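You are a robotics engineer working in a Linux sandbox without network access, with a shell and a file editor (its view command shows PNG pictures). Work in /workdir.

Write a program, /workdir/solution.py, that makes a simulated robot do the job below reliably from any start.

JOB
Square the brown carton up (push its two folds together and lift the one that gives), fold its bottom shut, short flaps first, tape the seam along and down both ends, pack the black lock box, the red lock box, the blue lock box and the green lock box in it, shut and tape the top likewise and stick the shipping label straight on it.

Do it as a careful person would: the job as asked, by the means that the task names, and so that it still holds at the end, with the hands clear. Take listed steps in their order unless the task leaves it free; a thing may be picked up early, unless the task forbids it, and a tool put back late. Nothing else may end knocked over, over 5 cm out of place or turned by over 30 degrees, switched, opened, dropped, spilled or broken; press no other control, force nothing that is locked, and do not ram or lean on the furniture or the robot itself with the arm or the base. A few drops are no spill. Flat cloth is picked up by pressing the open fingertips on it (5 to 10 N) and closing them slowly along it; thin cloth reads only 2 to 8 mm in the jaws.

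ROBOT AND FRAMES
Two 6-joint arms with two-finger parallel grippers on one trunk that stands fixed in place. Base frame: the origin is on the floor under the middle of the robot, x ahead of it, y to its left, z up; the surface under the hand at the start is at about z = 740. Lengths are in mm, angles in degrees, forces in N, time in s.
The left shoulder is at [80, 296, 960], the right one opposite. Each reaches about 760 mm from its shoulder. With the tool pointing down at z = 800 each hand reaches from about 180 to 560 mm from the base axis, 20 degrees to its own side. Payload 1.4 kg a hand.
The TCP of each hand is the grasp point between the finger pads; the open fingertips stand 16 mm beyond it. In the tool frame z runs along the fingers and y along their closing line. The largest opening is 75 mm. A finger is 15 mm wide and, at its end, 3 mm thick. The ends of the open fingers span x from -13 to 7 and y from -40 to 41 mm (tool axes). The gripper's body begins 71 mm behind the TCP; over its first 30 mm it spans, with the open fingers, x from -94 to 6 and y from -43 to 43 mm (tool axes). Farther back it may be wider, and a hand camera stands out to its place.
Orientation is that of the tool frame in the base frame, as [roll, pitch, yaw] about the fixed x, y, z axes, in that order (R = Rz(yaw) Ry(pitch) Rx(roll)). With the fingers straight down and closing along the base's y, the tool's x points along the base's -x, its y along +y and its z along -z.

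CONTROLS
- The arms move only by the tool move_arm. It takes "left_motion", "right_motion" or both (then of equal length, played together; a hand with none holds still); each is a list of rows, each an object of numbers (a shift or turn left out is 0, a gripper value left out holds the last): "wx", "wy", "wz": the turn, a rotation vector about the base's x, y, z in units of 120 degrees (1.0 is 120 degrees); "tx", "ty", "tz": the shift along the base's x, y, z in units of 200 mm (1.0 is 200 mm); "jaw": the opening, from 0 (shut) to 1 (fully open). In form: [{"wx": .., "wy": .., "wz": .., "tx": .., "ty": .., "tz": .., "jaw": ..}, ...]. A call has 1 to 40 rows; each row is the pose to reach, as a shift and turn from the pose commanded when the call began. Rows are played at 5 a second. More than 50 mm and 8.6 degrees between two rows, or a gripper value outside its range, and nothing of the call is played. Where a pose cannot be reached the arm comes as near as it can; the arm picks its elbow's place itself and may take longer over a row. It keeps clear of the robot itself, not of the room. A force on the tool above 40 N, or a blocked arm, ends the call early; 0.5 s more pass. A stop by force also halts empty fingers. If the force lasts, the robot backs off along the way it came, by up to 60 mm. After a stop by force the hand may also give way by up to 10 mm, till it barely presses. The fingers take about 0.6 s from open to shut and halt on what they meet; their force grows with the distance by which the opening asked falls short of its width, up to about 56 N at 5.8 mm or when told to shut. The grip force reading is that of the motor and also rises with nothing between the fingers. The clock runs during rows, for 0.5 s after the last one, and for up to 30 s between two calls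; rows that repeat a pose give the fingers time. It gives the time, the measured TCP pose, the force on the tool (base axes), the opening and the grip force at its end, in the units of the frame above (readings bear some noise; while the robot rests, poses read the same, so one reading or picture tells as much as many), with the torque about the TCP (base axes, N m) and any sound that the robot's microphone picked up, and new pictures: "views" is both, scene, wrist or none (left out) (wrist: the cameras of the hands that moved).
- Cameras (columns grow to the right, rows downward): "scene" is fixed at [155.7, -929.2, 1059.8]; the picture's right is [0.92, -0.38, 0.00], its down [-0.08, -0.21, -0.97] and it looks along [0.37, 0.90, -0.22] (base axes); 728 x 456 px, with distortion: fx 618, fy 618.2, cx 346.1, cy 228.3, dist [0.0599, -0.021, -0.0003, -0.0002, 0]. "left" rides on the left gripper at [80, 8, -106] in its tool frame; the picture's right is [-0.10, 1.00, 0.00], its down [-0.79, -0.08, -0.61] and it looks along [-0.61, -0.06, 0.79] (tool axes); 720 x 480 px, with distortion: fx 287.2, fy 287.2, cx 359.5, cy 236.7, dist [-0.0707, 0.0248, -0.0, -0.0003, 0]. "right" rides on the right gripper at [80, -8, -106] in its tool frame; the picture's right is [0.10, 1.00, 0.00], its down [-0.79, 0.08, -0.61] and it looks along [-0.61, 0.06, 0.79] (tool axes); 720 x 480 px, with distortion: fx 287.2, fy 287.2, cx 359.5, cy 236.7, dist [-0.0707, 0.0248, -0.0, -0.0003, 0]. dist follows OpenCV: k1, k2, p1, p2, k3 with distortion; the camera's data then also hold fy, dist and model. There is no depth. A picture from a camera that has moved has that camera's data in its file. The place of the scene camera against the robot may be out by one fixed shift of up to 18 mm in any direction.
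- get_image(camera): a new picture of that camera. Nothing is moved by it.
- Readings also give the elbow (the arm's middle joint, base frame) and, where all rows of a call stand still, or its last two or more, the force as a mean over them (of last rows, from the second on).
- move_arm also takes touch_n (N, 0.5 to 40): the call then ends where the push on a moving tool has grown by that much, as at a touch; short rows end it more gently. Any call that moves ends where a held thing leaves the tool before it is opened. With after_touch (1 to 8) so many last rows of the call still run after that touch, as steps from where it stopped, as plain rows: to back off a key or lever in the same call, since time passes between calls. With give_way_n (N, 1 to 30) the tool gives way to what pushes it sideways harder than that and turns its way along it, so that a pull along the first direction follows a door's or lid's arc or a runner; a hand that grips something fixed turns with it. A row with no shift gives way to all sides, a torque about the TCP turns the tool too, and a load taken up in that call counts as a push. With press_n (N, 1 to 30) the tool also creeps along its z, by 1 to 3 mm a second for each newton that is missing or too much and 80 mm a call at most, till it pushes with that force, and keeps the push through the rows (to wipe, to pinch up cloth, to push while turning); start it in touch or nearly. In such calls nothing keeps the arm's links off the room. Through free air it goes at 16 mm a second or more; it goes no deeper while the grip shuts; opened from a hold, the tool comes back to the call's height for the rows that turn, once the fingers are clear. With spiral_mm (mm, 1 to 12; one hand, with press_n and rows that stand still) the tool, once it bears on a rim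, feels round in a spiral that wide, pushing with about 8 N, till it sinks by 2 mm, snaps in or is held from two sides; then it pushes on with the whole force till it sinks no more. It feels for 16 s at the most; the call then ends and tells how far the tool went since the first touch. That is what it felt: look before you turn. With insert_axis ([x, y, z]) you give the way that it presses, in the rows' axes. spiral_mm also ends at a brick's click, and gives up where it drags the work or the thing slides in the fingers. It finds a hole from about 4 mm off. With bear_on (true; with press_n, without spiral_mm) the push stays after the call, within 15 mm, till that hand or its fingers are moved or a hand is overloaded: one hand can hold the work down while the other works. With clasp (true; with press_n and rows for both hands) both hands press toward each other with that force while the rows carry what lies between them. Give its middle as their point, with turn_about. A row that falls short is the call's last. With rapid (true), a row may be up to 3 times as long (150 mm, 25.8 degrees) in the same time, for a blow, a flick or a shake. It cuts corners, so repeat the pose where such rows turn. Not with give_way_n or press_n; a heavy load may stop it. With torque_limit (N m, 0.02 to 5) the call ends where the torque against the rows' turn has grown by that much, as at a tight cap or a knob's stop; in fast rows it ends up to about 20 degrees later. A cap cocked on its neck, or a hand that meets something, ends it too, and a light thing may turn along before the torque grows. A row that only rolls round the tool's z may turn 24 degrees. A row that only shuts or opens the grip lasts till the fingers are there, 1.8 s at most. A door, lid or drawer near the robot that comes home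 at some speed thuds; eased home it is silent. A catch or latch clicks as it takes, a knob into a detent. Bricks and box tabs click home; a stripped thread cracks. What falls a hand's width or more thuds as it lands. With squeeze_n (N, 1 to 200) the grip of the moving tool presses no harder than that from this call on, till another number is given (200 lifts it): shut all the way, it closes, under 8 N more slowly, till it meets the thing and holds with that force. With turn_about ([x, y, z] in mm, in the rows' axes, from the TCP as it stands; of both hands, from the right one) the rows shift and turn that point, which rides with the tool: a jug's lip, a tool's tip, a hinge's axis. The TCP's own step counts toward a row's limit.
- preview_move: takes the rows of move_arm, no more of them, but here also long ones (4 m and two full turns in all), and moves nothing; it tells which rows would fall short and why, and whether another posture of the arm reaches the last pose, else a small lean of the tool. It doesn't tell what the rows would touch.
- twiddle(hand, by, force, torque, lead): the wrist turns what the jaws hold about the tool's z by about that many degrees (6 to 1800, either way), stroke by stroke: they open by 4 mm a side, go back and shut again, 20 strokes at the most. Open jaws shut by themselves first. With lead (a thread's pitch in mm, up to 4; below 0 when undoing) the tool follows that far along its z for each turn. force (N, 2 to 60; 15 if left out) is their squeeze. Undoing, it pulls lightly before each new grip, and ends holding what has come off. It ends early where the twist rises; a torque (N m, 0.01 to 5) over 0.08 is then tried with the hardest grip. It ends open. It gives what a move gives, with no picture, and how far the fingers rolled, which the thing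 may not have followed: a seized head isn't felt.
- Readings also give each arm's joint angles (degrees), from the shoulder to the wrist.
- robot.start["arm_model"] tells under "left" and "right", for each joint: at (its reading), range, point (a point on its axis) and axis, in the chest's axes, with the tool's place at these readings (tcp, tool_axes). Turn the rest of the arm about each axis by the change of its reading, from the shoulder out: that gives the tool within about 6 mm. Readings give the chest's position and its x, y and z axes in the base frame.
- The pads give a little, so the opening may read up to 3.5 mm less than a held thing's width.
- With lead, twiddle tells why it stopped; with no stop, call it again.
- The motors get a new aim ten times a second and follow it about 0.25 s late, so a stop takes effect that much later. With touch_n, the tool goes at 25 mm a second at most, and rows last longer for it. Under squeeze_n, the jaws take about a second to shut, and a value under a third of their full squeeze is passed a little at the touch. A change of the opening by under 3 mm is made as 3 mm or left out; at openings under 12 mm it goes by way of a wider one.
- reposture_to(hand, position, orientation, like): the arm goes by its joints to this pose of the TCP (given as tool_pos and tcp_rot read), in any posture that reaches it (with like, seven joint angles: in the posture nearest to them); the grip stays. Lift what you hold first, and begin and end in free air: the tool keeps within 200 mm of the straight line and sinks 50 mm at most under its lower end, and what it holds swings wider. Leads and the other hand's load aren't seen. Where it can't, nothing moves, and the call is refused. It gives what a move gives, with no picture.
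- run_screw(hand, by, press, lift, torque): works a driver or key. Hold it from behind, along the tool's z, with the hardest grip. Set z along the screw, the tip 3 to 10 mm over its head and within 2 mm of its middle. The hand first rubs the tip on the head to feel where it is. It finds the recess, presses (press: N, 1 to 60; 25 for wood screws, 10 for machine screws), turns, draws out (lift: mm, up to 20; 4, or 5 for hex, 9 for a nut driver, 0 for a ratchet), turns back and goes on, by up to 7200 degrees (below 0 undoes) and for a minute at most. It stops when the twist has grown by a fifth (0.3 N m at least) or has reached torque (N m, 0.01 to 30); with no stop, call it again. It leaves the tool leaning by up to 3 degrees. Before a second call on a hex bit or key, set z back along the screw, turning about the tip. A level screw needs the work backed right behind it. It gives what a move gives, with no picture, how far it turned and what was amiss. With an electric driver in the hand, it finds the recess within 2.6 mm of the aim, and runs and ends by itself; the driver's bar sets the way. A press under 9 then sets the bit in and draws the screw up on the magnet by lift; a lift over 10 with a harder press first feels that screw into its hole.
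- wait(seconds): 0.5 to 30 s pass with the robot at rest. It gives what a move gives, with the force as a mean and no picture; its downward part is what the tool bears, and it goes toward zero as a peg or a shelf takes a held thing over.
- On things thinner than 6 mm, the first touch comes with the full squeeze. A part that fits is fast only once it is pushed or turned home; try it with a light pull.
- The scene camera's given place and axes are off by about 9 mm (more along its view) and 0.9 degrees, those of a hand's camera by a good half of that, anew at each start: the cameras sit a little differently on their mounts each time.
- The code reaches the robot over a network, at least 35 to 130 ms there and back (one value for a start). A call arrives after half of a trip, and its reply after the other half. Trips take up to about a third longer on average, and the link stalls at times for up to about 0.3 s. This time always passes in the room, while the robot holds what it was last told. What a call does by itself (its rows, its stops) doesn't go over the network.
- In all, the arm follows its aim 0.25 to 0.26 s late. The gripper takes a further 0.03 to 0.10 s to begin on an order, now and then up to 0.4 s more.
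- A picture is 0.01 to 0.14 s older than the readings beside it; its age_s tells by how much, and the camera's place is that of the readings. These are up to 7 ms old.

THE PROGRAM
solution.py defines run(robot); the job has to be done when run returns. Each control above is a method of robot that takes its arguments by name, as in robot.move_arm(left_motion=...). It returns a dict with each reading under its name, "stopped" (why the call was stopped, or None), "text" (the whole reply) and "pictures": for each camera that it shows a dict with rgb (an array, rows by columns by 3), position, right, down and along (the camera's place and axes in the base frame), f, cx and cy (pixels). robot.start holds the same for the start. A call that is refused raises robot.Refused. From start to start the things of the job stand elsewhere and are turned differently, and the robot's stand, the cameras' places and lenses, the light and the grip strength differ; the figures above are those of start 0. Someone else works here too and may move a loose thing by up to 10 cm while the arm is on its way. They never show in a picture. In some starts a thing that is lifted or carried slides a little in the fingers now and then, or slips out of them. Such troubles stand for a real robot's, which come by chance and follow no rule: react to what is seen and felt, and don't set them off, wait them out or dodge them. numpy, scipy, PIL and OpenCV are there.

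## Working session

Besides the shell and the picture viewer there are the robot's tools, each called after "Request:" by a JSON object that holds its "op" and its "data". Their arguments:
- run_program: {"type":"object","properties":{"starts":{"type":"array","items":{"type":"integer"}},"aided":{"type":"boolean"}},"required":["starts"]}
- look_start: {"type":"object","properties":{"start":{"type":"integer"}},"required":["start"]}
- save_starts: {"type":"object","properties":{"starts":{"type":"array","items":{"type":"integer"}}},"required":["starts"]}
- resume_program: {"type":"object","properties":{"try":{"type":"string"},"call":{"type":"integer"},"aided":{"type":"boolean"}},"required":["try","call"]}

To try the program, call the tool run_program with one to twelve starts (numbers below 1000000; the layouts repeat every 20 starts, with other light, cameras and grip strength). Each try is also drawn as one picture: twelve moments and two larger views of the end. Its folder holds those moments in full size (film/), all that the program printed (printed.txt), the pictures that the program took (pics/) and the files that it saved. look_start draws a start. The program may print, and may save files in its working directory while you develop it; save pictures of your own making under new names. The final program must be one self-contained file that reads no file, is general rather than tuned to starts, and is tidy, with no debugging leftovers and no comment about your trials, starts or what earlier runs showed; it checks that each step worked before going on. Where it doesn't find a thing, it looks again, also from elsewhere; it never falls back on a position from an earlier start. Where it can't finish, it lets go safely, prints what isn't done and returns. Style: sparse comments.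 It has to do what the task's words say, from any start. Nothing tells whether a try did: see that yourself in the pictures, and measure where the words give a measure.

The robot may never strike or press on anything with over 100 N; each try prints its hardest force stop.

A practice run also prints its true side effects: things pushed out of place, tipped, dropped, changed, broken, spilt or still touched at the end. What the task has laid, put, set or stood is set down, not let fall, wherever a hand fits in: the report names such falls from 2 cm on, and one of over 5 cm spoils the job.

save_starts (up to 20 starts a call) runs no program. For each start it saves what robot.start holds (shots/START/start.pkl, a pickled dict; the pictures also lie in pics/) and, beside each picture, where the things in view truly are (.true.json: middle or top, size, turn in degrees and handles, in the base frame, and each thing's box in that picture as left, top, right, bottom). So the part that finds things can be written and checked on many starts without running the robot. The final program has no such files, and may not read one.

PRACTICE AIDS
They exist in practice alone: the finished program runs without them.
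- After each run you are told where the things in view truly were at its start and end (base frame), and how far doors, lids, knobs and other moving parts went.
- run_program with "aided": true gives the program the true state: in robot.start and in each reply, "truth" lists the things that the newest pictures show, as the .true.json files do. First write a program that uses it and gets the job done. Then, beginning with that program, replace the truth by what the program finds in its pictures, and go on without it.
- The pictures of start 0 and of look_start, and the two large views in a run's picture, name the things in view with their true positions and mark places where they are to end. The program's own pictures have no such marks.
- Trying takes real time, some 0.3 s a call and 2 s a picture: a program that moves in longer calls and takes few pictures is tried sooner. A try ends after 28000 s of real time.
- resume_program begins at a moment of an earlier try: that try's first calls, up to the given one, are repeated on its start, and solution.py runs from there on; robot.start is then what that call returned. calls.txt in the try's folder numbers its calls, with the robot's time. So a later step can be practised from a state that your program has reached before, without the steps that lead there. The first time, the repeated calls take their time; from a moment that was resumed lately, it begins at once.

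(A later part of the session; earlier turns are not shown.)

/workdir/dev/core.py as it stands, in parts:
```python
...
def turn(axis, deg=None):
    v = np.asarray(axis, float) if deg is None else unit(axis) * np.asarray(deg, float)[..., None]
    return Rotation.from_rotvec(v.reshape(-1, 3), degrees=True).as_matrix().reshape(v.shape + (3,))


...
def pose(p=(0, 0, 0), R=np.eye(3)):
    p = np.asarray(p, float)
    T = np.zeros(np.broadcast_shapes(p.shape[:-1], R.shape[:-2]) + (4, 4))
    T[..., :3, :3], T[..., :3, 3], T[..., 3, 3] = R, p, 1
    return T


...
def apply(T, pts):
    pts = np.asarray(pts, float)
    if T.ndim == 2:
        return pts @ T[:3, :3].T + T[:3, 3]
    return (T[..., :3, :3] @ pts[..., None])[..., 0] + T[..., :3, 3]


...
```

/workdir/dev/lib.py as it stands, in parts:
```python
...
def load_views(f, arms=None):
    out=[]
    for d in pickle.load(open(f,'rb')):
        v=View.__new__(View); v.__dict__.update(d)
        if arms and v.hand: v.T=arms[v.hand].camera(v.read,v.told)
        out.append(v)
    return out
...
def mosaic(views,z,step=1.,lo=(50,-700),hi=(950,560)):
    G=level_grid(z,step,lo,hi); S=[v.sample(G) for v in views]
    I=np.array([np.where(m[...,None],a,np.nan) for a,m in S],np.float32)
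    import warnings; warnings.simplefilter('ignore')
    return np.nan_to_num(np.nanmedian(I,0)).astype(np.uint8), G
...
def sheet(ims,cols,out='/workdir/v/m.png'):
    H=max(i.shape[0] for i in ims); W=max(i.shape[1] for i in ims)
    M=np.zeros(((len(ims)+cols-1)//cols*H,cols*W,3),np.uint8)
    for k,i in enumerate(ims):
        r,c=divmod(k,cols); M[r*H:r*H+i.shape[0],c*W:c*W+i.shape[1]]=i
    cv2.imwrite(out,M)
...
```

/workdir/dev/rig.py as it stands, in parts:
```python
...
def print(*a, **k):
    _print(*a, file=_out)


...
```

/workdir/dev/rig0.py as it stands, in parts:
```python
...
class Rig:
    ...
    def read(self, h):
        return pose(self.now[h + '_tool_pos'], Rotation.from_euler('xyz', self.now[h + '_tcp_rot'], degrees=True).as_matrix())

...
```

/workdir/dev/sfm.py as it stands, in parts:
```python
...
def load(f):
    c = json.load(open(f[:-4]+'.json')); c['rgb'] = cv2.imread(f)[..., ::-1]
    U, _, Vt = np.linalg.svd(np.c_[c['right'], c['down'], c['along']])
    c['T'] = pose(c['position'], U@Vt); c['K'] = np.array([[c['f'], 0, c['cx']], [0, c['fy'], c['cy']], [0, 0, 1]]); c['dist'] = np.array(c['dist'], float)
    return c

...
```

View /workdir/v/m.png

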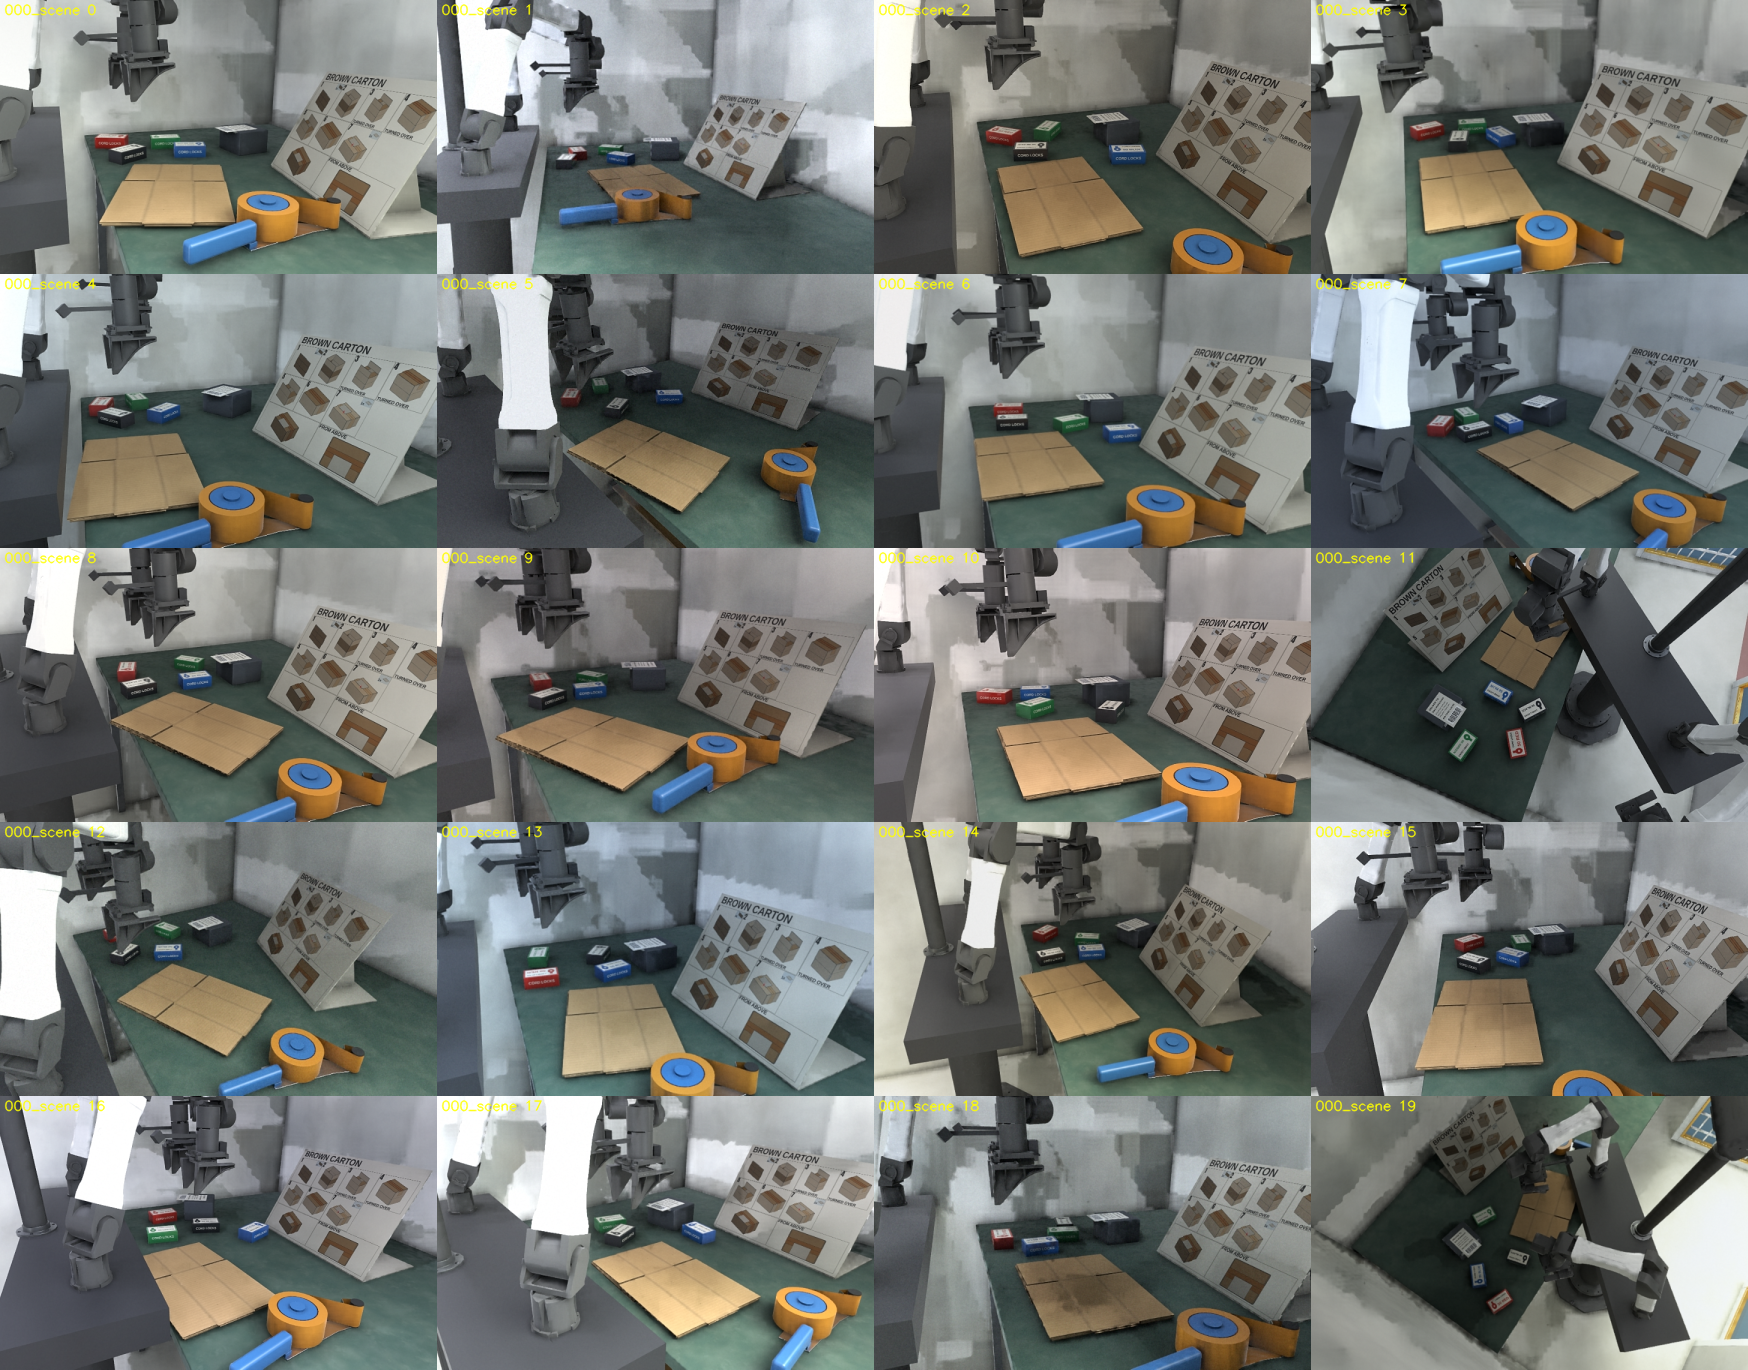

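Request:
{"op": "run_program", "data": {"starts": [1,5,8,11,16,18,19], "aided": true}}

```text
start 1: the program ran to its end; ended at 75 s after 14 calls; force stops 0; side effects: none; picture: runs/063_start1/film.png
truly, at the start (base frame, mm): brown carton middle [470.0, -23.0, 742.0], turned -82.0 degrees; black lock box middle [268.0, 166.0, 758.0], turned -104.0 degrees; brown carton inside top [430.0, -29.0, 818.0], turned -82.0 degrees; red lock box middle [314.0, 290.0, 758.0], turned 99.0 degrees; blue lock box middle [472.0, 174.0, 758.0], turned 136.0 degrees; green lock box middle [455.0, 325.0, 758.0], turned 154.0 degrees; shipping label middle [630.0, 228.0, 815.0], turned -102.0 degrees; brown carton left bottom flap middle [385.0, 0.0, 748.0], turned to 0.0 degrees (shut 90.0, open 0.0); brown carton front bottom flap middle [387.0, -35.0, 742.0], turned to 0.0 degrees (shut 90.0, open 0.0); brown carton left wall middle [465.0, 12.0, 748.0], turned to 2.0 degrees (shut 90.0, open 0.0); brown carton back bottom flap middle [409.0, -183.0, 751.0], turned to 0.0 degrees (shut 90.0, open 0.0); brown carton back wall middle [492.0, -171.0, 751.0], turned to 178.0 degrees (shut 90.0, open 0.0); brown carton left top flap middle [544.0, 23.0, 748.0], turned to 0.0 degrees (shut 90.0, open 0.0); brown carton front top flap middle [553.0, -11.0, 742.0], turned to 0.0 degrees (shut 90.0, open 0.0); brown carton back top flap middle [574.0, -159.0, 751.0], turned to 0.0 degrees (shut 90.0, open 0.0); blue tape gun middle [391.0, -359.0, 769.0], turned 5.0 degrees
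truly, at the end (base frame, mm): brown carton middle [470.0, -23.0, 742.0], turned -82.0 degrees; black lock box middle [268.0, 166.0, 758.0], turned -104.0 degrees; brown carton inside top [430.0, -29.0, 818.0], turned -82.0 degrees; red lock box middle [314.0, 290.0, 758.0], turned 99.0 degrees; blue lock box middle [472.0, 174.0, 758.0], turned 136.0 degrees; green lock box middle [455.0, 325.0, 758.0], turned 154.0 degrees; shipping label middle [630.0, 228.0, 815.0], turned -102.0 degrees; brown carton back bottom flap middle [409.0, -183.0, 751.0], turned to 0.0 degrees (shut 90.0, open 0.0); brown carton right bottom flap middle [418.0, -218.0, 744.0], turned to -0.0 degrees (shut 90.0, open 0.0); blue tape gun middle [391.0, -359.0, 769.0], turned 5.0 degrees; brown carton back wall middle [492.0, -171.0, 751.0], turned to 178.0 degrees (shut 90.0, open 0.0); brown carton front bottom flap middle [387.0, -35.0, 742.0], turned to 0.0 degrees (shut 90.0, open 0.0); brown carton left wall middle [465.0, 12.0, 748.0], turned to 2.0 degrees (shut 90.0, open 0.0); brown carton left bottom flap middle [385.0, 0.0, 748.0], turned to 0.0 degrees (shut 90.0, open 0.0); label feeder middle [656.0, 223.0, 777.0], turned -102.0 degrees; brown carton right top flap middle [576.0, -194.0, 744.0], turned to -0.0 degrees (shut 90.0, open 0.0)
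truly, parts that move: brown carton left bottom flap turns from 90 (shut) to 0 (open) degrees: 0 at the start, 0 to 0 on the way, 0 at the end; brown carton front bottom flap turns from 90 (shut) to 0 (open) degrees: 0 at the start, 0 to 0 on the way, 0 at the end; brown carton left wall turns from 90 (shut) to 0 (open) degrees: 2 at the start, 2 to 2 on the way, 2 at the end; brown carton back bottom flap turns from 90 (shut) to 0 (open) degrees: 0 at the start, 0 to 0 on the way, 0 at the end; brown carton back wall turns from 90 (shut) to 0 (open) degrees: 178 at the start, 178 to 178 on the way, 178 at the end; brown carton left top flap turns from 90 (shut) to 0 (open) degrees: 0 at the start, 0 to 0 on the way, 0 at the end; brown carton front top flap turns from 90 (shut) to 0 (open) degrees: 0 at the start, 0 to 0 on the way, 0 at the end; brown carton back top flap turns from 90 (shut) to 0 (open) degrees: 0 at the start, 0 to 0 on the way, 0 at the end

start 5: the program ran to its end; ended at 74 s after 14 calls; force stops 0; side effects: none; picture: runs/063_start5/film.png
truly, at the start (base frame, mm): brown carton middle [379.0, -85.0, 742.0], turned -77.0 degrees; black lock box middle [487.0, 115.0, 758.0], turned 34.0 degrees; brown carton inside top [341.0, -94.0, 818.0], turned -77.0 degrees; red lock box middle [404.0, 296.0, 758.0], turned -128.0 degrees; blue lock box middle [698.0, 78.0, 758.0], turned -35.0 degrees; green lock box middle [550.0, 336.0, 758.0], turned -113.0 degrees; shipping label middle [682.0, 259.0, 815.0], turned -101.0 degrees; brown carton left bottom flap middle [294.0, -69.0, 748.0], turned to 0.0 degrees (shut 90.0, open 0.0); brown carton front bottom flap middle [297.0, -104.0, 742.0], turned to 0.0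 degrees (shut 90.0, open 0.0); brown carton left wall middle [371.0, -51.0, 748.0], turned to 2.0 degrees (shut 90.0, open 0.0); brown carton left top flap middle [449.0, -33.0, 748.0], turned to 0.0 degrees (shut 90.0, open 0.0); brown carton front top flap middle [461.0, -67.0, 742.0], turned to 0.0 degrees (shut 90.0, open 0.0); brown carton back bottom flap middle [331.0, -250.0, 751.0], turned to 0.0 degrees (shut 90.0, open 0.0); brown carton back wall middle [412.0, -231.0, 751.0], turned to 178.0 degrees (shut 90.0, open 0.0); brown carton right bottom flap middle [342.0, -283.0, 744.0], turned to -0.0 degrees (shut 90.0, open 0.0); brown carton right wall middle [420.0, -266.0, 744.0], turned to 2.0 degrees (shut 90.0, open 0.0)
truly, at the end (base frame, mm): brown carton middle [379.0, -85.0, 742.0], turned -77.0 degrees; black lock box middle [487.0, 115.0, 758.0], turned 34.0 degrees; brown carton inside top [341.0, -94.0, 818.0], turned -77.0 degrees; red lock box middle [404.0, 296.0, 758.0], turned -128.0 degrees; blue lock box middle [698.0, 78.0, 758.0], turned -35.0 degrees; green lock box middle [550.0, 336.0, 758.0], turned -113.0 degrees; shipping label middle [682.0, 259.0, 815.0], turned -101.0 degrees; brown carton back bottom flap middle [331.0, -250.0, 751.0], turned to 0.0 degrees (shut 90.0, open 0.0); brown carton right bottom flap middle [342.0, -283.0, 744.0], turned to -0.0 degrees (shut 90.0, open 0.0); brown carton back wall middle [412.0, -231.0, 751.0], turned to 178.0 degrees (shut 90.0, open 0.0); brown carton right wall middle [420.0, -266.0, 744.0], turned to 2.0 degrees (shut 90.0, open 0.0); brown carton front bottom flap middle [297.0, -104.0, 742.0], turned to 0.0 degrees (shut 90.0, open 0.0); brown carton back top flap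 middle [494.0, -213.0, 751.0], turned to 0.0 degrees (shut 90.0, open 0.0); brown carton right top flap middle [498.0, -248.0, 744.0], turned to -0.0 degrees (shut 90.0, open 0.0); brown carton left bottom flap middle [294.0, -69.0, 748.0], turned to 0.0 degrees (shut 90.0, open 0.0); brown carton left wall middle [371.0, -51.0, 748.0], turned to 2.0 degrees (shut 90.0, open 0.0)
truly, parts that move: brown carton left bottom flap turns from 90 (shut) to 0 (open) degrees: 0 at the start, 0 to 0 on the way, 0 at the end; brown carton front bottom flap turns from 90 (shut) to 0 (open) degrees: 0 at the start, 0 to 0 on the way, 0 at the end; brown carton left wall turns from 90 (shut) to 0 (open) degrees: 2 at the start, 2 to 2 on the way, 2 at the end; brown carton left top flap turns from 90 (shut) to 0 (open) degrees: 0 at the start, 0 to 0 on the way, 0 at the end; brown carton front top flap turns from 90 (shut) to 0 (open) degrees: 0 at the start, 0 to 0 on the way, 0 at the end; brown carton back bottom flap turns from 90 (shut) to 0 (open) degrees: 0 at the start, 0 to 0 on the way, 0 at the end; brown carton back wall turns from 90 (shut) to 0 (open) degrees: 178 at the start, 178 to 178 on the way, 178 at the end; brown carton right bottom flap turns from 90 (shut) to 0 (open) degrees: -0 at the start, -0 to -0 on the way, -0 at the end

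start 8: the program ran to its end; ended at 75 s after 14 calls; force stops 0; side effects: none; picture: runs/063_start8/film.png
truly, at the start (base frame, mm): brown carton middle [354.0, -147.0, 742.0], turned -62.0 degrees; black lock box middle [311.0, 46.0, 758.0], turned -171.0 degrees; brown carton inside top [319.0, -166.0, 818.0], turned -62.0 degrees; red lock box middle [310.0, 198.0, 758.0], turned 73.0 degrees; blue lock box middle [492.0, 44.0, 758.0], turned -3.0 degrees; green lock box middle [535.0, 201.0, 758.0], turned 133.0 degrees; shipping label middle [624.0, 54.0, 815.0], turned -89.0 degrees; brown carton left wall middle [337.0, -116.0, 748.0], turned to 2.0 degrees (shut 90.0, open 0.0); brown carton left bottom flap middle [267.0, -154.0, 748.0], turned to 0.0 degrees (shut 90.0, open 0.0); brown carton left top flap middle [407.0, -78.0, 748.0], turned to 0.0 degrees (shut 90.0, open 0.0); brown carton front bottom flap middle [280.0, -187.0, 742.0], turned to 0.0 degrees (shut 90.0, open 0.0); brown carton front top flap middle [428.0, -107.0, 742.0], turned to 0.0 degrees (shut 90.0, open 0.0); brown carton back wall middle [425.0, -279.0, 751.0], turned to 178.0 degrees (shut 90.0, open 0.0); brown carton back bottom flap middle [351.0, -319.0, 751.0], turned to 0.0 degrees (shut 90.0, open 0.0); brown carton back top flap middle [499.0, -239.0, 751.0], turned to 0.0 degrees (shut 90.0, open 0.0); brown carton right wall middle [442.0, -310.0, 744.0], turned to 2.0 degrees (shut 90.0, open 0.0)
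truly, at the end (base frame, mm): brown carton middle [354.0, -147.0, 742.0], turned -62.0 degrees; black lock box middle [311.0, 46.0, 758.0], turned -171.0 degrees; brown carton inside top [319.0, -166.0, 818.0], turned -62.0 degrees; red lock box middle [310.0, 198.0, 758.0], turned 73.0 degrees; blue lock box middle [492.0, 44.0, 758.0], turned -3.0 degrees; green lock box middle [535.0, 201.0, 758.0], turned 133.0 degrees; shipping label middle [624.0, 54.0, 815.0], turned -89.0 degrees; brown carton back bottom flap middle [351.0, -319.0, 751.0], turned to 0.0 degrees (shut 90.0, open 0.0); brown carton front bottom flap middle [280.0, -187.0, 742.0], turned to 0.0 degrees (shut 90.0, open 0.0); brown carton back wall middle [425.0, -279.0, 751.0], turned to 178.0 degrees (shut 90.0, open 0.0); brown carton left bottom flap middle [267.0, -154.0, 748.0], turned to 0.0 degrees (shut 90.0, open 0.0); brown carton right bottom flap middle [371.0, -348.0, 744.0], turned to -0.0 degrees (shut 90.0, open 0.0); brown carton left wall middle [337.0, -116.0, 748.0], turned to 2.0 degrees (shut 90.0, open 0.0); brown carton right wall middle [442.0, -310.0, 744.0], turned to 2.0 degrees (shut 90.0, open 0.0); brown carton back top flap middle [499.0, -239.0, 751.0], turned to 0.0 degrees (shut 90.0, open 0.0); brown carton front top flap middle [428.0, -107.0, 742.0], turned to 0.0 degrees (shut 90.0, open 0.0)
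truly, parts that move: brown carton left wall turns from 90 (shut) to 0 (open) degrees: 2 at the start, 2 to 2 on the way, 2 at the end; brown carton left bottom flap turns from 90 (shut) to 0 (open) degrees: 0 at the start, 0 to 0 on the way, 0 at the end; brown carton left top flap turns from 90 (shut) to 0 (open) degrees: 0 at the start, 0 to 0 on the way, 0 at the end; brown carton front bottom flap turns from 90 (shut) to 0 (open) degrees: 0 at the start, 0 to 0 on the way, 0 at the end; brown carton front top flap turns from 90 (shut) to 0 (open) degrees: 0 at the start, 0 to 0 on the way, 0 at the end; brown carton back wall turns from 90 (shut) to 0 (open) degrees: 178 at the start, 178 to 178 on the way, 178 at the end; brown carton back bottom flap turns from 90 (shut) to 0 (open) degrees: 0 at the start, 0 to 0 on the way, 0 at the end; brown carton back top flap turns from 90 (shut) to 0 (open) degrees: 0 at the start, 0 to 0 on the way, 0 at the end

start 11: the program ran to its end; ended at 74 s after 14 calls; force stops 0; side effects: none; picture: runs/063_start11/film.png
truly, at the start (base frame, mm): brown carton middle [377.0, -212.0, 742.0], turned -144.0 degrees; black lock box middle [431.0, 20.0, 758.0], turned 5.0 degrees; brown carton inside top [354.0, -181.0, 818.0], turned -144.0 degrees; red lock box middle [532.0, 108.0, 758.0], turned -102.0 degrees; blue lock box middle [521.0, -86.0, 758.0], turned -52.0 degrees; green lock box middle [702.0, 43.0, 758.0], turned 33.0 degrees; shipping label middle [709.0, -85.0, 815.0], turned -144.0 degrees; brown carton left bottom flap middle [358.0, -127.0, 748.0], turned to 0.0 degrees (shut 90.0, open 0.0); brown carton front bottom flap middle [327.0, -145.0, 742.0], turned to 0.0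 degrees (shut 90.0, open 0.0); brown carton left wall middle [405.0, -192.0, 748.0], turned to 2.0 degrees (shut 90.0, open 0.0); brown carton back bottom flap middle [207.0, -234.0, 751.0], turned to 0.0 degrees (shut 90.0, open 0.0); brown carton back wall middle [256.0, -301.0, 751.0], turned to 178.0 degrees (shut 90.0, open 0.0); brown carton left top flap middle [453.0, -256.0, 748.0], turned to 0.0 degrees (shut 90.0, open 0.0); brown carton front top flap middle [427.0, -280.0, 742.0], turned to 0.0 degrees (shut 90.0, open 0.0); brown carton back top flap middle [306.0, -369.0, 751.0], turned to 0.0 degrees (shut 90.0, open 0.0); carton leaflet middle [544.0, -434.0, 873.0], turned -153.0 degrees
truly, at the end (base frame, mm): brown carton middle [377.0, -212.0, 742.0], turned -144.0 degrees; black lock box middle [431.0, 20.0, 758.0], turned 5.0 degrees; brown carton inside top [354.0, -181.0, 818.0], turned -144.0 degrees; red lock box middle [532.0, 108.0, 758.0], turned -102.0 degrees; blue lock box middle [521.0, -86.0, 758.0], turned -52.0 degrees; green lock box middle [702.0, 43.0, 758.0], turned 33.0 degrees; shipping label middle [709.0, -85.0, 815.0], turned -144.0 degrees; brown carton left wall middle [405.0, -192.0, 748.0], turned to 2.0 degrees (shut 90.0, open 0.0); brown carton back wall middle [256.0, -301.0, 751.0], turned to 178.0 degrees (shut 90.0, open 0.0); brown carton front bottom flap middle [327.0, -145.0, 742.0], turned to 0.0 degrees (shut 90.0, open 0.0); brown carton front top flap middle [427.0, -280.0, 742.0], turned to 0.0 degrees (shut 90.0, open 0.0); brown carton left bottom flap middle [358.0, -127.0, 748.0], turned to 0.0 degrees (shut 90.0, open 0.0); brown carton back bottom flap middle [207.0, -234.0, 751.0], turned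 to 0.0 degrees (shut 90.0, open 0.0); brown carton left top flap middle [453.0, -256.0, 748.0], turned to 0.0 degrees (shut 90.0, open 0.0); brown carton back top flap middle [306.0, -369.0, 751.0], turned to 0.0 degrees (shut 90.0, open 0.0); carton leaflet middle [544.0, -434.0, 873.0], turned -153.0 degrees
truly, parts that move: brown carton left bottom flap turns from 90 (shut) to 0 (open) degrees: 0 at the start, 0 to 0 on the way, 0 at the end; brown carton front bottom flap turns from 90 (shut) to 0 (open) degrees: 0 at the start, 0 to 0 on the way, 0 at the end; brown carton left wall turns from 90 (shut) to 0 (open) degrees: 2 at the start, 2 to 2 on the way, 2 at the end; brown carton back bottom flap turns from 90 (shut) to 0 (open) degrees: 0 at the start, 0 to 0 on the way, 0 at the end; brown carton back wall turns from 90 (shut) to 0 (open) degrees: 178 at the start, 178 to 178 on the way, 178 at the end; brown carton left top flap turns from 90 (shut) to 0 (open) degrees: 0 at the start, 0 to 0 on the way, 0 at the end; brown carton front top flap turns from 90 (shut) to 0 (open) degrees: 0 at the start, 0 to 0 on the way, 0 at the end; brown carton back top flap turns from 90 (shut) to 0 (open) degrees: 0 at the start, 0 to 0 on the way, 0 at the end

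start 16: the program ran to its end; ended at 75 s after 14 calls; force stops 0; side effects: none; picture: runs/063_start16/film.png
truly, at the start (base frame, mm): brown carton middle [283.0, -119.0, 742.0], turned -82.0 degrees; black lock box middle [450.0, 105.0, 758.0], turned -17.0 degrees; brown carton inside top [244.0, -125.0, 818.0], turned -82.0 degrees; red lock box middle [338.0, 258.0, 758.0], turned 2.0 degrees; blue lock box middle [576.0, -11.0, 758.0], turned -156.0 degrees; green lock box middle [289.0, 87.0, 758.0], turned -9.0 degrees; shipping label middle [461.0, 264.0, 815.0], turned -117.0 degrees; brown carton left top flap middle [358.0, -74.0, 748.0], turned to 0.0 degrees (shut 90.0, open 0.0); brown carton left wall middle [279.0, -85.0, 748.0], turned to 2.0 degrees (shut 90.0, open 0.0); brown carton front top flap middle [366.0, -108.0, 742.0], turned to 0.0 degrees (shut 90.0, open 0.0); label feeder middle [484.0, 253.0, 777.0], turned -117.0 degrees; brown carton left bottom flap middle [199.0, -95.0, 748.0], turned to 0.0 degrees (shut 90.0, open 0.0); brown carton front bottom flap middle [200.0, -131.0, 742.0], turned to 0.0 degrees (shut 90.0, open 0.0); brown carton back top flap middle [386.0, -257.0, 751.0], turned to 0.0 degrees (shut 90.0, open 0.0); brown carton back wall middle [303.0, -268.0, 751.0], turned to 178.0 degrees (shut 90.0, open 0.0); brown carton right top flap middle [387.0, -292.0, 744.0], turned to -0.0 degrees (shut 90.0, open 0.0)
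truly, at the end (base frame, mm): black lock box middle [450.0, 105.0, 758.0], turned -17.0 degrees; brown carton inside top [244.0, -125.0, 818.0], turned -82.0 degrees; red lock box middle [338.0, 258.0, 758.0], turned 2.0 degrees; blue lock box middle [576.0, -11.0, 758.0], turned -156.0 degrees; green lock box middle [289.0, 87.0, 758.0], turned -9.0 degrees; shipping label middle [461.0, 264.0, 815.0], turned -117.0 degrees; brown carton back wall middle [303.0, -268.0, 751.0], turned to 178.0 degrees (shut 90.0, open 0.0); brown carton back top flap middle [386.0, -257.0, 751.0], turned to 0.0 degrees (shut 90.0, open 0.0); brown carton right wall middle [308.0, -303.0, 744.0], turned to 2.0 degrees (shut 90.0, open 0.0); brown carton right top flap middle [387.0, -292.0, 744.0], turned to -0.0 degrees (shut 90.0, open 0.0); brown carton back bottom flap middle [220.0, -279.0, 751.0], turned to 0.0 degrees (shut 90.0, open 0.0); brown carton right bottom flap middle [229.0, -313.0, 744.0], turned to -0.0 degrees (shut 90.0, open 0.0); brown carton front top flap middle [366.0, -108.0, 742.0], turned to 0.0 degrees (shut 90.0, open 0.0); label feeder middle [484.0, 253.0, 777.0], turned -117.0 degrees; brown carton left wall middle [279.0, -85.0, 748.0], turned to 2.0 degrees (shut 90.0, open 0.0); brown carton left top flap middle [358.0, -74.0, 748.0], turned to 0.0 degrees (shut 90.0, open 0.0)
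truly, parts that move: brown carton left top flap turns from 90 (shut) to 0 (open) degrees: 0 at the start, 0 to 0 on the way, 0 at the end; brown carton left wall turns from 90 (shut) to 0 (open) degrees: 2 at the start, 2 to 2 on the way, 2 at the end; brown carton front top flap turns from 90 (shut) to 0 (open) degrees: 0 at the start, 0 to 0 on the way, 0 at the end; brown carton left bottom flap turns from 90 (shut) to 0 (open) degrees: 0 at the start, 0 to 0 on the way, 0 at the end; brown carton front bottom flap turns from 90 (shut) to 0 (open) degrees: 0 at the start, 0 to 0 on the way, 0 at the end; brown carton back top flap turns from 90 (shut) to 0 (open) degrees: 0 at the start, 0 to 0 on the way, 0 at the end; brown carton back wall turns from 90 (shut) to 0 (open) degrees: 178 at the start, 178 to 178 on the way, 178 at the end; brown carton right top flap turns from 90 (shut) to 0 (open) degrees: -0 at the start, -0 to -0 on the way, -0 at the end

start 18: the program ran to its end; ended at 74 s after 14 calls; force stops 0; side effects: none; picture: runs/063_start18/film.png
truly, at the start (base frame, mm): brown carton middle [480.0, -115.0, 742.0], turned -90.0 degrees; black lock box middle [571.0, 267.0, 758.0], turned -100.0 degrees; brown carton inside top [440.0, -115.0, 818.0], turned -90.0 degrees; red lock box middle [352.0, 182.0, 758.0], turned 88.0 degrees; blue lock box middle [446.0, 82.0, 758.0], turned -179.0 degrees; green lock box middle [540.0, 168.0, 758.0], turned -9.0 degrees; shipping label middle [675.0, 130.0, 815.0], turned -90.0 degrees; brown carton left bottom flap middle [400.0, -80.0, 748.0], turned to 0.0 degrees (shut 90.0, open 0.0); brown carton front bottom flap middle [396.0, -115.0, 742.0], turned to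 0.0 degrees (shut 90.0, open 0.0); brown carton back bottom flap middle [396.0, -265.0, 751.0], turned to 0.0 degrees (shut 90.0, open 0.0); brown carton left wall middle [480.0, -80.0, 748.0], turned to 2.0 degrees (shut 90.0, open 0.0); brown carton right bottom flap middle [400.0, -300.0, 744.0], turned to -0.0 degrees (shut 90.0, open 0.0); brown carton back wall middle [480.0, -265.0, 751.0], turned to 178.0 degrees (shut 90.0, open 0.0); brown carton right wall middle [480.0, -300.0, 744.0], turned to 2.0 degrees (shut 90.0, open 0.0); brown carton left top flap middle [560.0, -80.0, 748.0], turned to 0.0 degrees (shut 90.0, open 0.0); brown carton front top flap middle [564.0, -115.0, 742.0], turned to 0.0 degrees (shut 90.0, open 0.0)
truly, at the end (base frame, mm): brown carton middle [480.0, -115.0, 742.0], turned -90.0 degrees; black lock box middle [571.0, 267.0, 758.0], turned -100.0 degrees; brown carton inside top [440.0, -115.0, 818.0], turned -90.0 degrees; red lock box middle [352.0, 182.0, 758.0], turned 88.0 degrees; blue lock box middle [446.0, 82.0, 758.0], turned -179.0 degrees; green lock box middle [540.0, 168.0, 758.0], turned -9.0 degrees; shipping label middle [675.0, 130.0, 815.0], turned -90.0 degrees; brown carton back bottom flap middle [396.0, -265.0, 751.0], turned to 0.0 degrees (shut 90.0, open 0.0); brown carton right bottom flap middle [400.0, -300.0, 744.0], turned to -0.0 degrees (shut 90.0, open 0.0); brown carton back wall middle [480.0, -265.0, 751.0], turned to 178.0 degrees (shut 90.0, open 0.0); brown carton front bottom flap middle [396.0, -115.0, 742.0], turned to 0.0 degrees (shut 90.0, open 0.0); brown carton right wall middle [480.0, -300.0, 744.0], turned to 2.0 degrees (shut 90.0, open 0.0); brown carton left bottom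 flap middle [400.0, -80.0, 748.0], turned to 0.0 degrees (shut 90.0, open 0.0); brown carton left wall middle [480.0, -80.0, 748.0], turned to 2.0 degrees (shut 90.0, open 0.0); brown carton back top flap middle [564.0, -265.0, 751.0], turned to 0.0 degrees (shut 90.0, open 0.0); brown carton right top flap middle [560.0, -300.0, 744.0], turned to -0.0 degrees (shut 90.0, open 0.0)
truly, parts that move: brown carton left bottom flap turns from 90 (shut) to 0 (open) degrees: 0 at the start, 0 to 0 on the way, 0 at the end; brown carton front bottom flap turns from 90 (shut) to 0 (open) degrees: 0 at the start, 0 to 0 on the way, 0 at the end; brown carton back bottom flap turns from 90 (shut) to 0 (open) degrees: 0 at the start, 0 to 0 on the way, 0 at the end; brown carton left wall turns from 90 (shut) to 0 (open) degrees: 2 at the start, 2 to 2 on the way, 2 at the end; brown carton right bottom flap turns from 90 (shut) to 0 (open) degrees: -0 at the start, -0 to -0 on the way, -0 at the end; brown carton back wall turns from 90 (shut) to 0 (open) degrees: 178 at the start, 178 to 178 on the way, 178 at the end; brown carton right wall turns from 90 (shut) to 0 (open) degrees: 2 at the start, 2 to 2 on the way, 2 at the end; brown carton left top flap turns from 90 (shut) to 0 (open) degrees: 0 at the start, 0 to 0 on the way, 0 at the end

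start 19: the program ran to its end; ended at 74 s after 14 calls; force stops 0; side effects: none; picture: runs/063_start19/film.png
truly, at the start (base frame, mm): brown carton middle [327.0, -166.0, 742.0], turned -119.0 degrees; black lock box middle [467.0, -10.0, 758.0], turned -30.0 degrees; brown carton inside top [292.0, -146.0, 818.0], turned -119.0 degrees; red lock box middle [578.0, 158.0, 758.0], turned -157.0 degrees; blue lock box middle [649.0, 34.0, 758.0], turned -91.0 degrees; green lock box middle [581.0, -233.0, 758.0], turned 19.0 degrees; shipping label middle [676.0, -105.0, 815.0], turned -145.0 degrees; brown carton left wall middle [344.0, -135.0, 748.0], turned to 2.0 degrees (shut 90.0, open 0.0); brown carton back wall middle [254.0, -297.0, 751.0], turned to 178.0 degrees (shut 90.0, open 0.0); brown carton front top flap middle [400.0, -207.0, 742.0], turned to 0.0 degrees (shut 90.0, open 0.0); brown carton left top flap middle [414.0, -174.0, 748.0], turned to 0.0 degrees (shut 90.0, open 0.0); brown carton back top flap middle [327.0, -337.0, 751.0], turned to 0.0 degrees (shut 90.0, open 0.0); brown carton front bottom flap middle [254.0, -125.0, 742.0], turned to 0.0 degrees (shut 90.0, open 0.0); brown carton left bottom flap middle [274.0, -96.0, 748.0], turned to 0.0 degrees (shut 90.0, open 0.0); brown carton back bottom flap middle [181.0, -256.0, 751.0], turned to 0.0 degrees (shut 90.0, open 0.0); carton leaflet middle [537.0, -563.0, 873.0], turned -145.0 degrees
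truly, at the end (base frame, mm): brown carton middle [327.0, -166.0, 742.0], turned -119.0 degrees; black lock box middle [467.0, -10.0, 758.0], turned -30.0 degrees; brown carton inside top [292.0, -146.0, 818.0], turned -119.0 degrees; red lock box middle [578.0, 158.0, 758.0], turned -157.0 degrees; blue lock box middle [649.0, 34.0, 758.0], turned -91.0 degrees; green lock box middle [581.0, -233.0, 758.0], turned 19.0 degrees; shipping label middle [676.0, -105.0, 815.0], turned -145.0 degrees; brown carton front top flap middle [400.0, -207.0, 742.0], turned to 0.0 degrees (shut 90.0, open 0.0); brown carton back wall middle [254.0, -297.0, 751.0], turned to 178.0 degrees (shut 90.0, open 0.0); brown carton back top flap middle [327.0, -337.0, 751.0], turned to 0.0 degrees (shut 90.0, open 0.0); brown carton left wall middle [344.0, -135.0, 748.0], turned to 2.0 degrees (shut 90.0, open 0.0); brown carton left top flap middle [414.0, -174.0, 748.0], turned to 0.0 degrees (shut 90.0, open 0.0); brown carton front bottom flap middle [254.0, -125.0, 742.0], turned to 0.0 degrees (shut 90.0, open 0.0); brown carton back bottom flap middle [181.0, -256.0, 751.0], turned to 0.0 degrees (shut 90.0, open 0.0); brown carton left bottom flap middle [274.0, -96.0, 748.0], turned to 0.0 degrees (shut 90.0, open 0.0); carton leaflet middle [537.0, -563.0, 873.0], turned -145.0 degrees
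truly, parts that move: brown carton left wall turns from 90 (shut) to 0 (open) degrees: 2 at the start, 2 to 2 on the way, 2 at the end; brown carton back wall turns from 90 (shut) to 0 (open) degrees: 178 at the start, 178 to 178 on the way, 178 at the end; brown carton front top flap turns from 90 (shut) to 0 (open) degrees: 0 at the start, 0 to 0 on the way, 0 at the end; brown carton left top flap turns from 90 (shut) to 0 (open) degrees: 0 at the start, 0 to 0 on the way, 0 at the end; brown carton back top flap turns from 90 (shut) to 0 (open) degrees: 0 at the start, 0 to 0 on the way, 0 at the end; brown carton front bottom flap turns from 90 (shut) to 0 (open) degrees: 0 at the start, 0 to 0 on the way, 0 at the end; brown carton left bottom flap turns from 90 (shut) to 0 (open) degrees: 0 at the start, 0 to 0 on the way, 0 at the end; brown carton back bottom flap turns from 90 (shut) to 0 (open) degrees: 0 at the start, 0 to 0 on the way, 0 at the end
```

```bash
cd /workdir; for r in runs/063_*; do echo $r $(sed -n 2p $r/out.txt | cut -c1-170); done; cat > /tmp/a.py <<'E'
exec(open('/workdir/dev/lib.py').read())
ims=[]
for run in ['062_start0']+[f'063_start{s}' for s in (1,5,8,11,16,18,19)]:
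    V=load_views(f'runs/{run}/views.pkl'); S=pickle.load(open(f'runs/{run}/seen.pkl','rb'))
    M,G=mosaic(V,776,2.,(50,-700),(900,500))
    M=M[...,::-1].copy()
    for n,t in S.items():
        if 'lock box' in n and 'goal' not in n:
            P=apply(pose([*t['centre'][:2],0],turn(Z,t['yaw'])),[[x*47.5,y*28,36] for x,y in ((1,1),(1,-1),(-1,-1),(-1,1))])
            cv2.polylines(M,[(np.c_[(P[:,0]-50)/2,(500-P[:,1])/2]*16).astype(np.int32)],True,(255,0,255),1,cv2.LINE_AA,4)
    print(run,[(n,t['centre'][:2],t['yaw']) for n,t in S.items() if 'gun' in n or 'leaf' in n])
    ims.append(M)
sheet(ims,4)
E
python3 /tmp/a.py
```

```text
runs/063_start1 0.8418670438472419 563 [110. 110. 83. 100. 134. 40. 162. 79. 172. 51. 122. 87. 129. 151. 115. 60. 142. 189. 97. 147. 145. 89. 81. 90. 57. 54. 130. 50.] ['bla
runs/063_start11 0.8791067761806981 606 [ 95. 92. 145. 121. 204. 48. 184. 63. 148. 36. 171. 110. 155. 125. 101. 105. 173. 145. 25. 142. 75. 146. 74. 208. 164. 83. 204. 83.] ['bla
runs/063_start16 0.893758836598667 806 [152. 200. 108. 108. 150. 57. 287. 94. 294. 61. 171. 118. 162. 176. 258. 66. 303. 263. 202. 197. 196. 134. 89. 130. 131. 75. 188. 55.] ['blac
runs/063_start18 0.8316459357824704 502 [108. 89. 37. 116. 152. 32. 185. 56. 152. 21. 119. 84. 72. 120. 119. 58. 176. 148. 127. 156. 141. 49. 119. 68. 65. 65. 180. 61.] ['bla
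runs/063_start19 0.878445699103288 441 [ 58. 109. 105. 115. 117. 36. 110. 55. 127. 48. 132. 108. 153. 120. 41. 101. 68. 155. 24. 125. 26. 149. 26. 183. 99. 89. 112. 54.] ['blac
runs/063_start5 0.8396464646464646 530 [ 67. 62. 58. 109. 152. 51. 144. 88. 129. 43. 74. 83. 61. 120. 93. 55. 121. 121. 124. 143. 130. 92. 88. 118. 71. 68. 142. 53.] ['bla
runs/063_start8 0.8942388561816653 725 [176. 100. 198. 123. 221. 68. 193. 82. 190. 33. 276. 144. 143. 153. 124. 98. 203. 158. 181. 170. 117. 196. 85. 203. 162. 177. 226. 53.] ['bla
062_start0 [('blue tape gun', [460.0, -417.0], 14.0)]
063_start1 [('blue tape gun', [391.0, -359.0], 5.0)]
063_start5 [('blue tape gun', [568.0, -463.0], 31.0)]
063_start8 [('blue tape gun', [439.0, -552.0], 4.0)]
063_start11 [('carton leaflet', [544.0, -434.0], -153.0), ('blue tape gun', [119.0, -537.0], -17.0)]
063_start16 [('blue tape gun', [378.0, -461.0], 15.0), ('carton leaflet', [765.0, -150.0], -88.0)]
063_start18 []
063_start19 [('blue tape gun', [116.0, -532.0], -34.0), ('carton leaflet', [537.0, -563.0], -145.0)]
```

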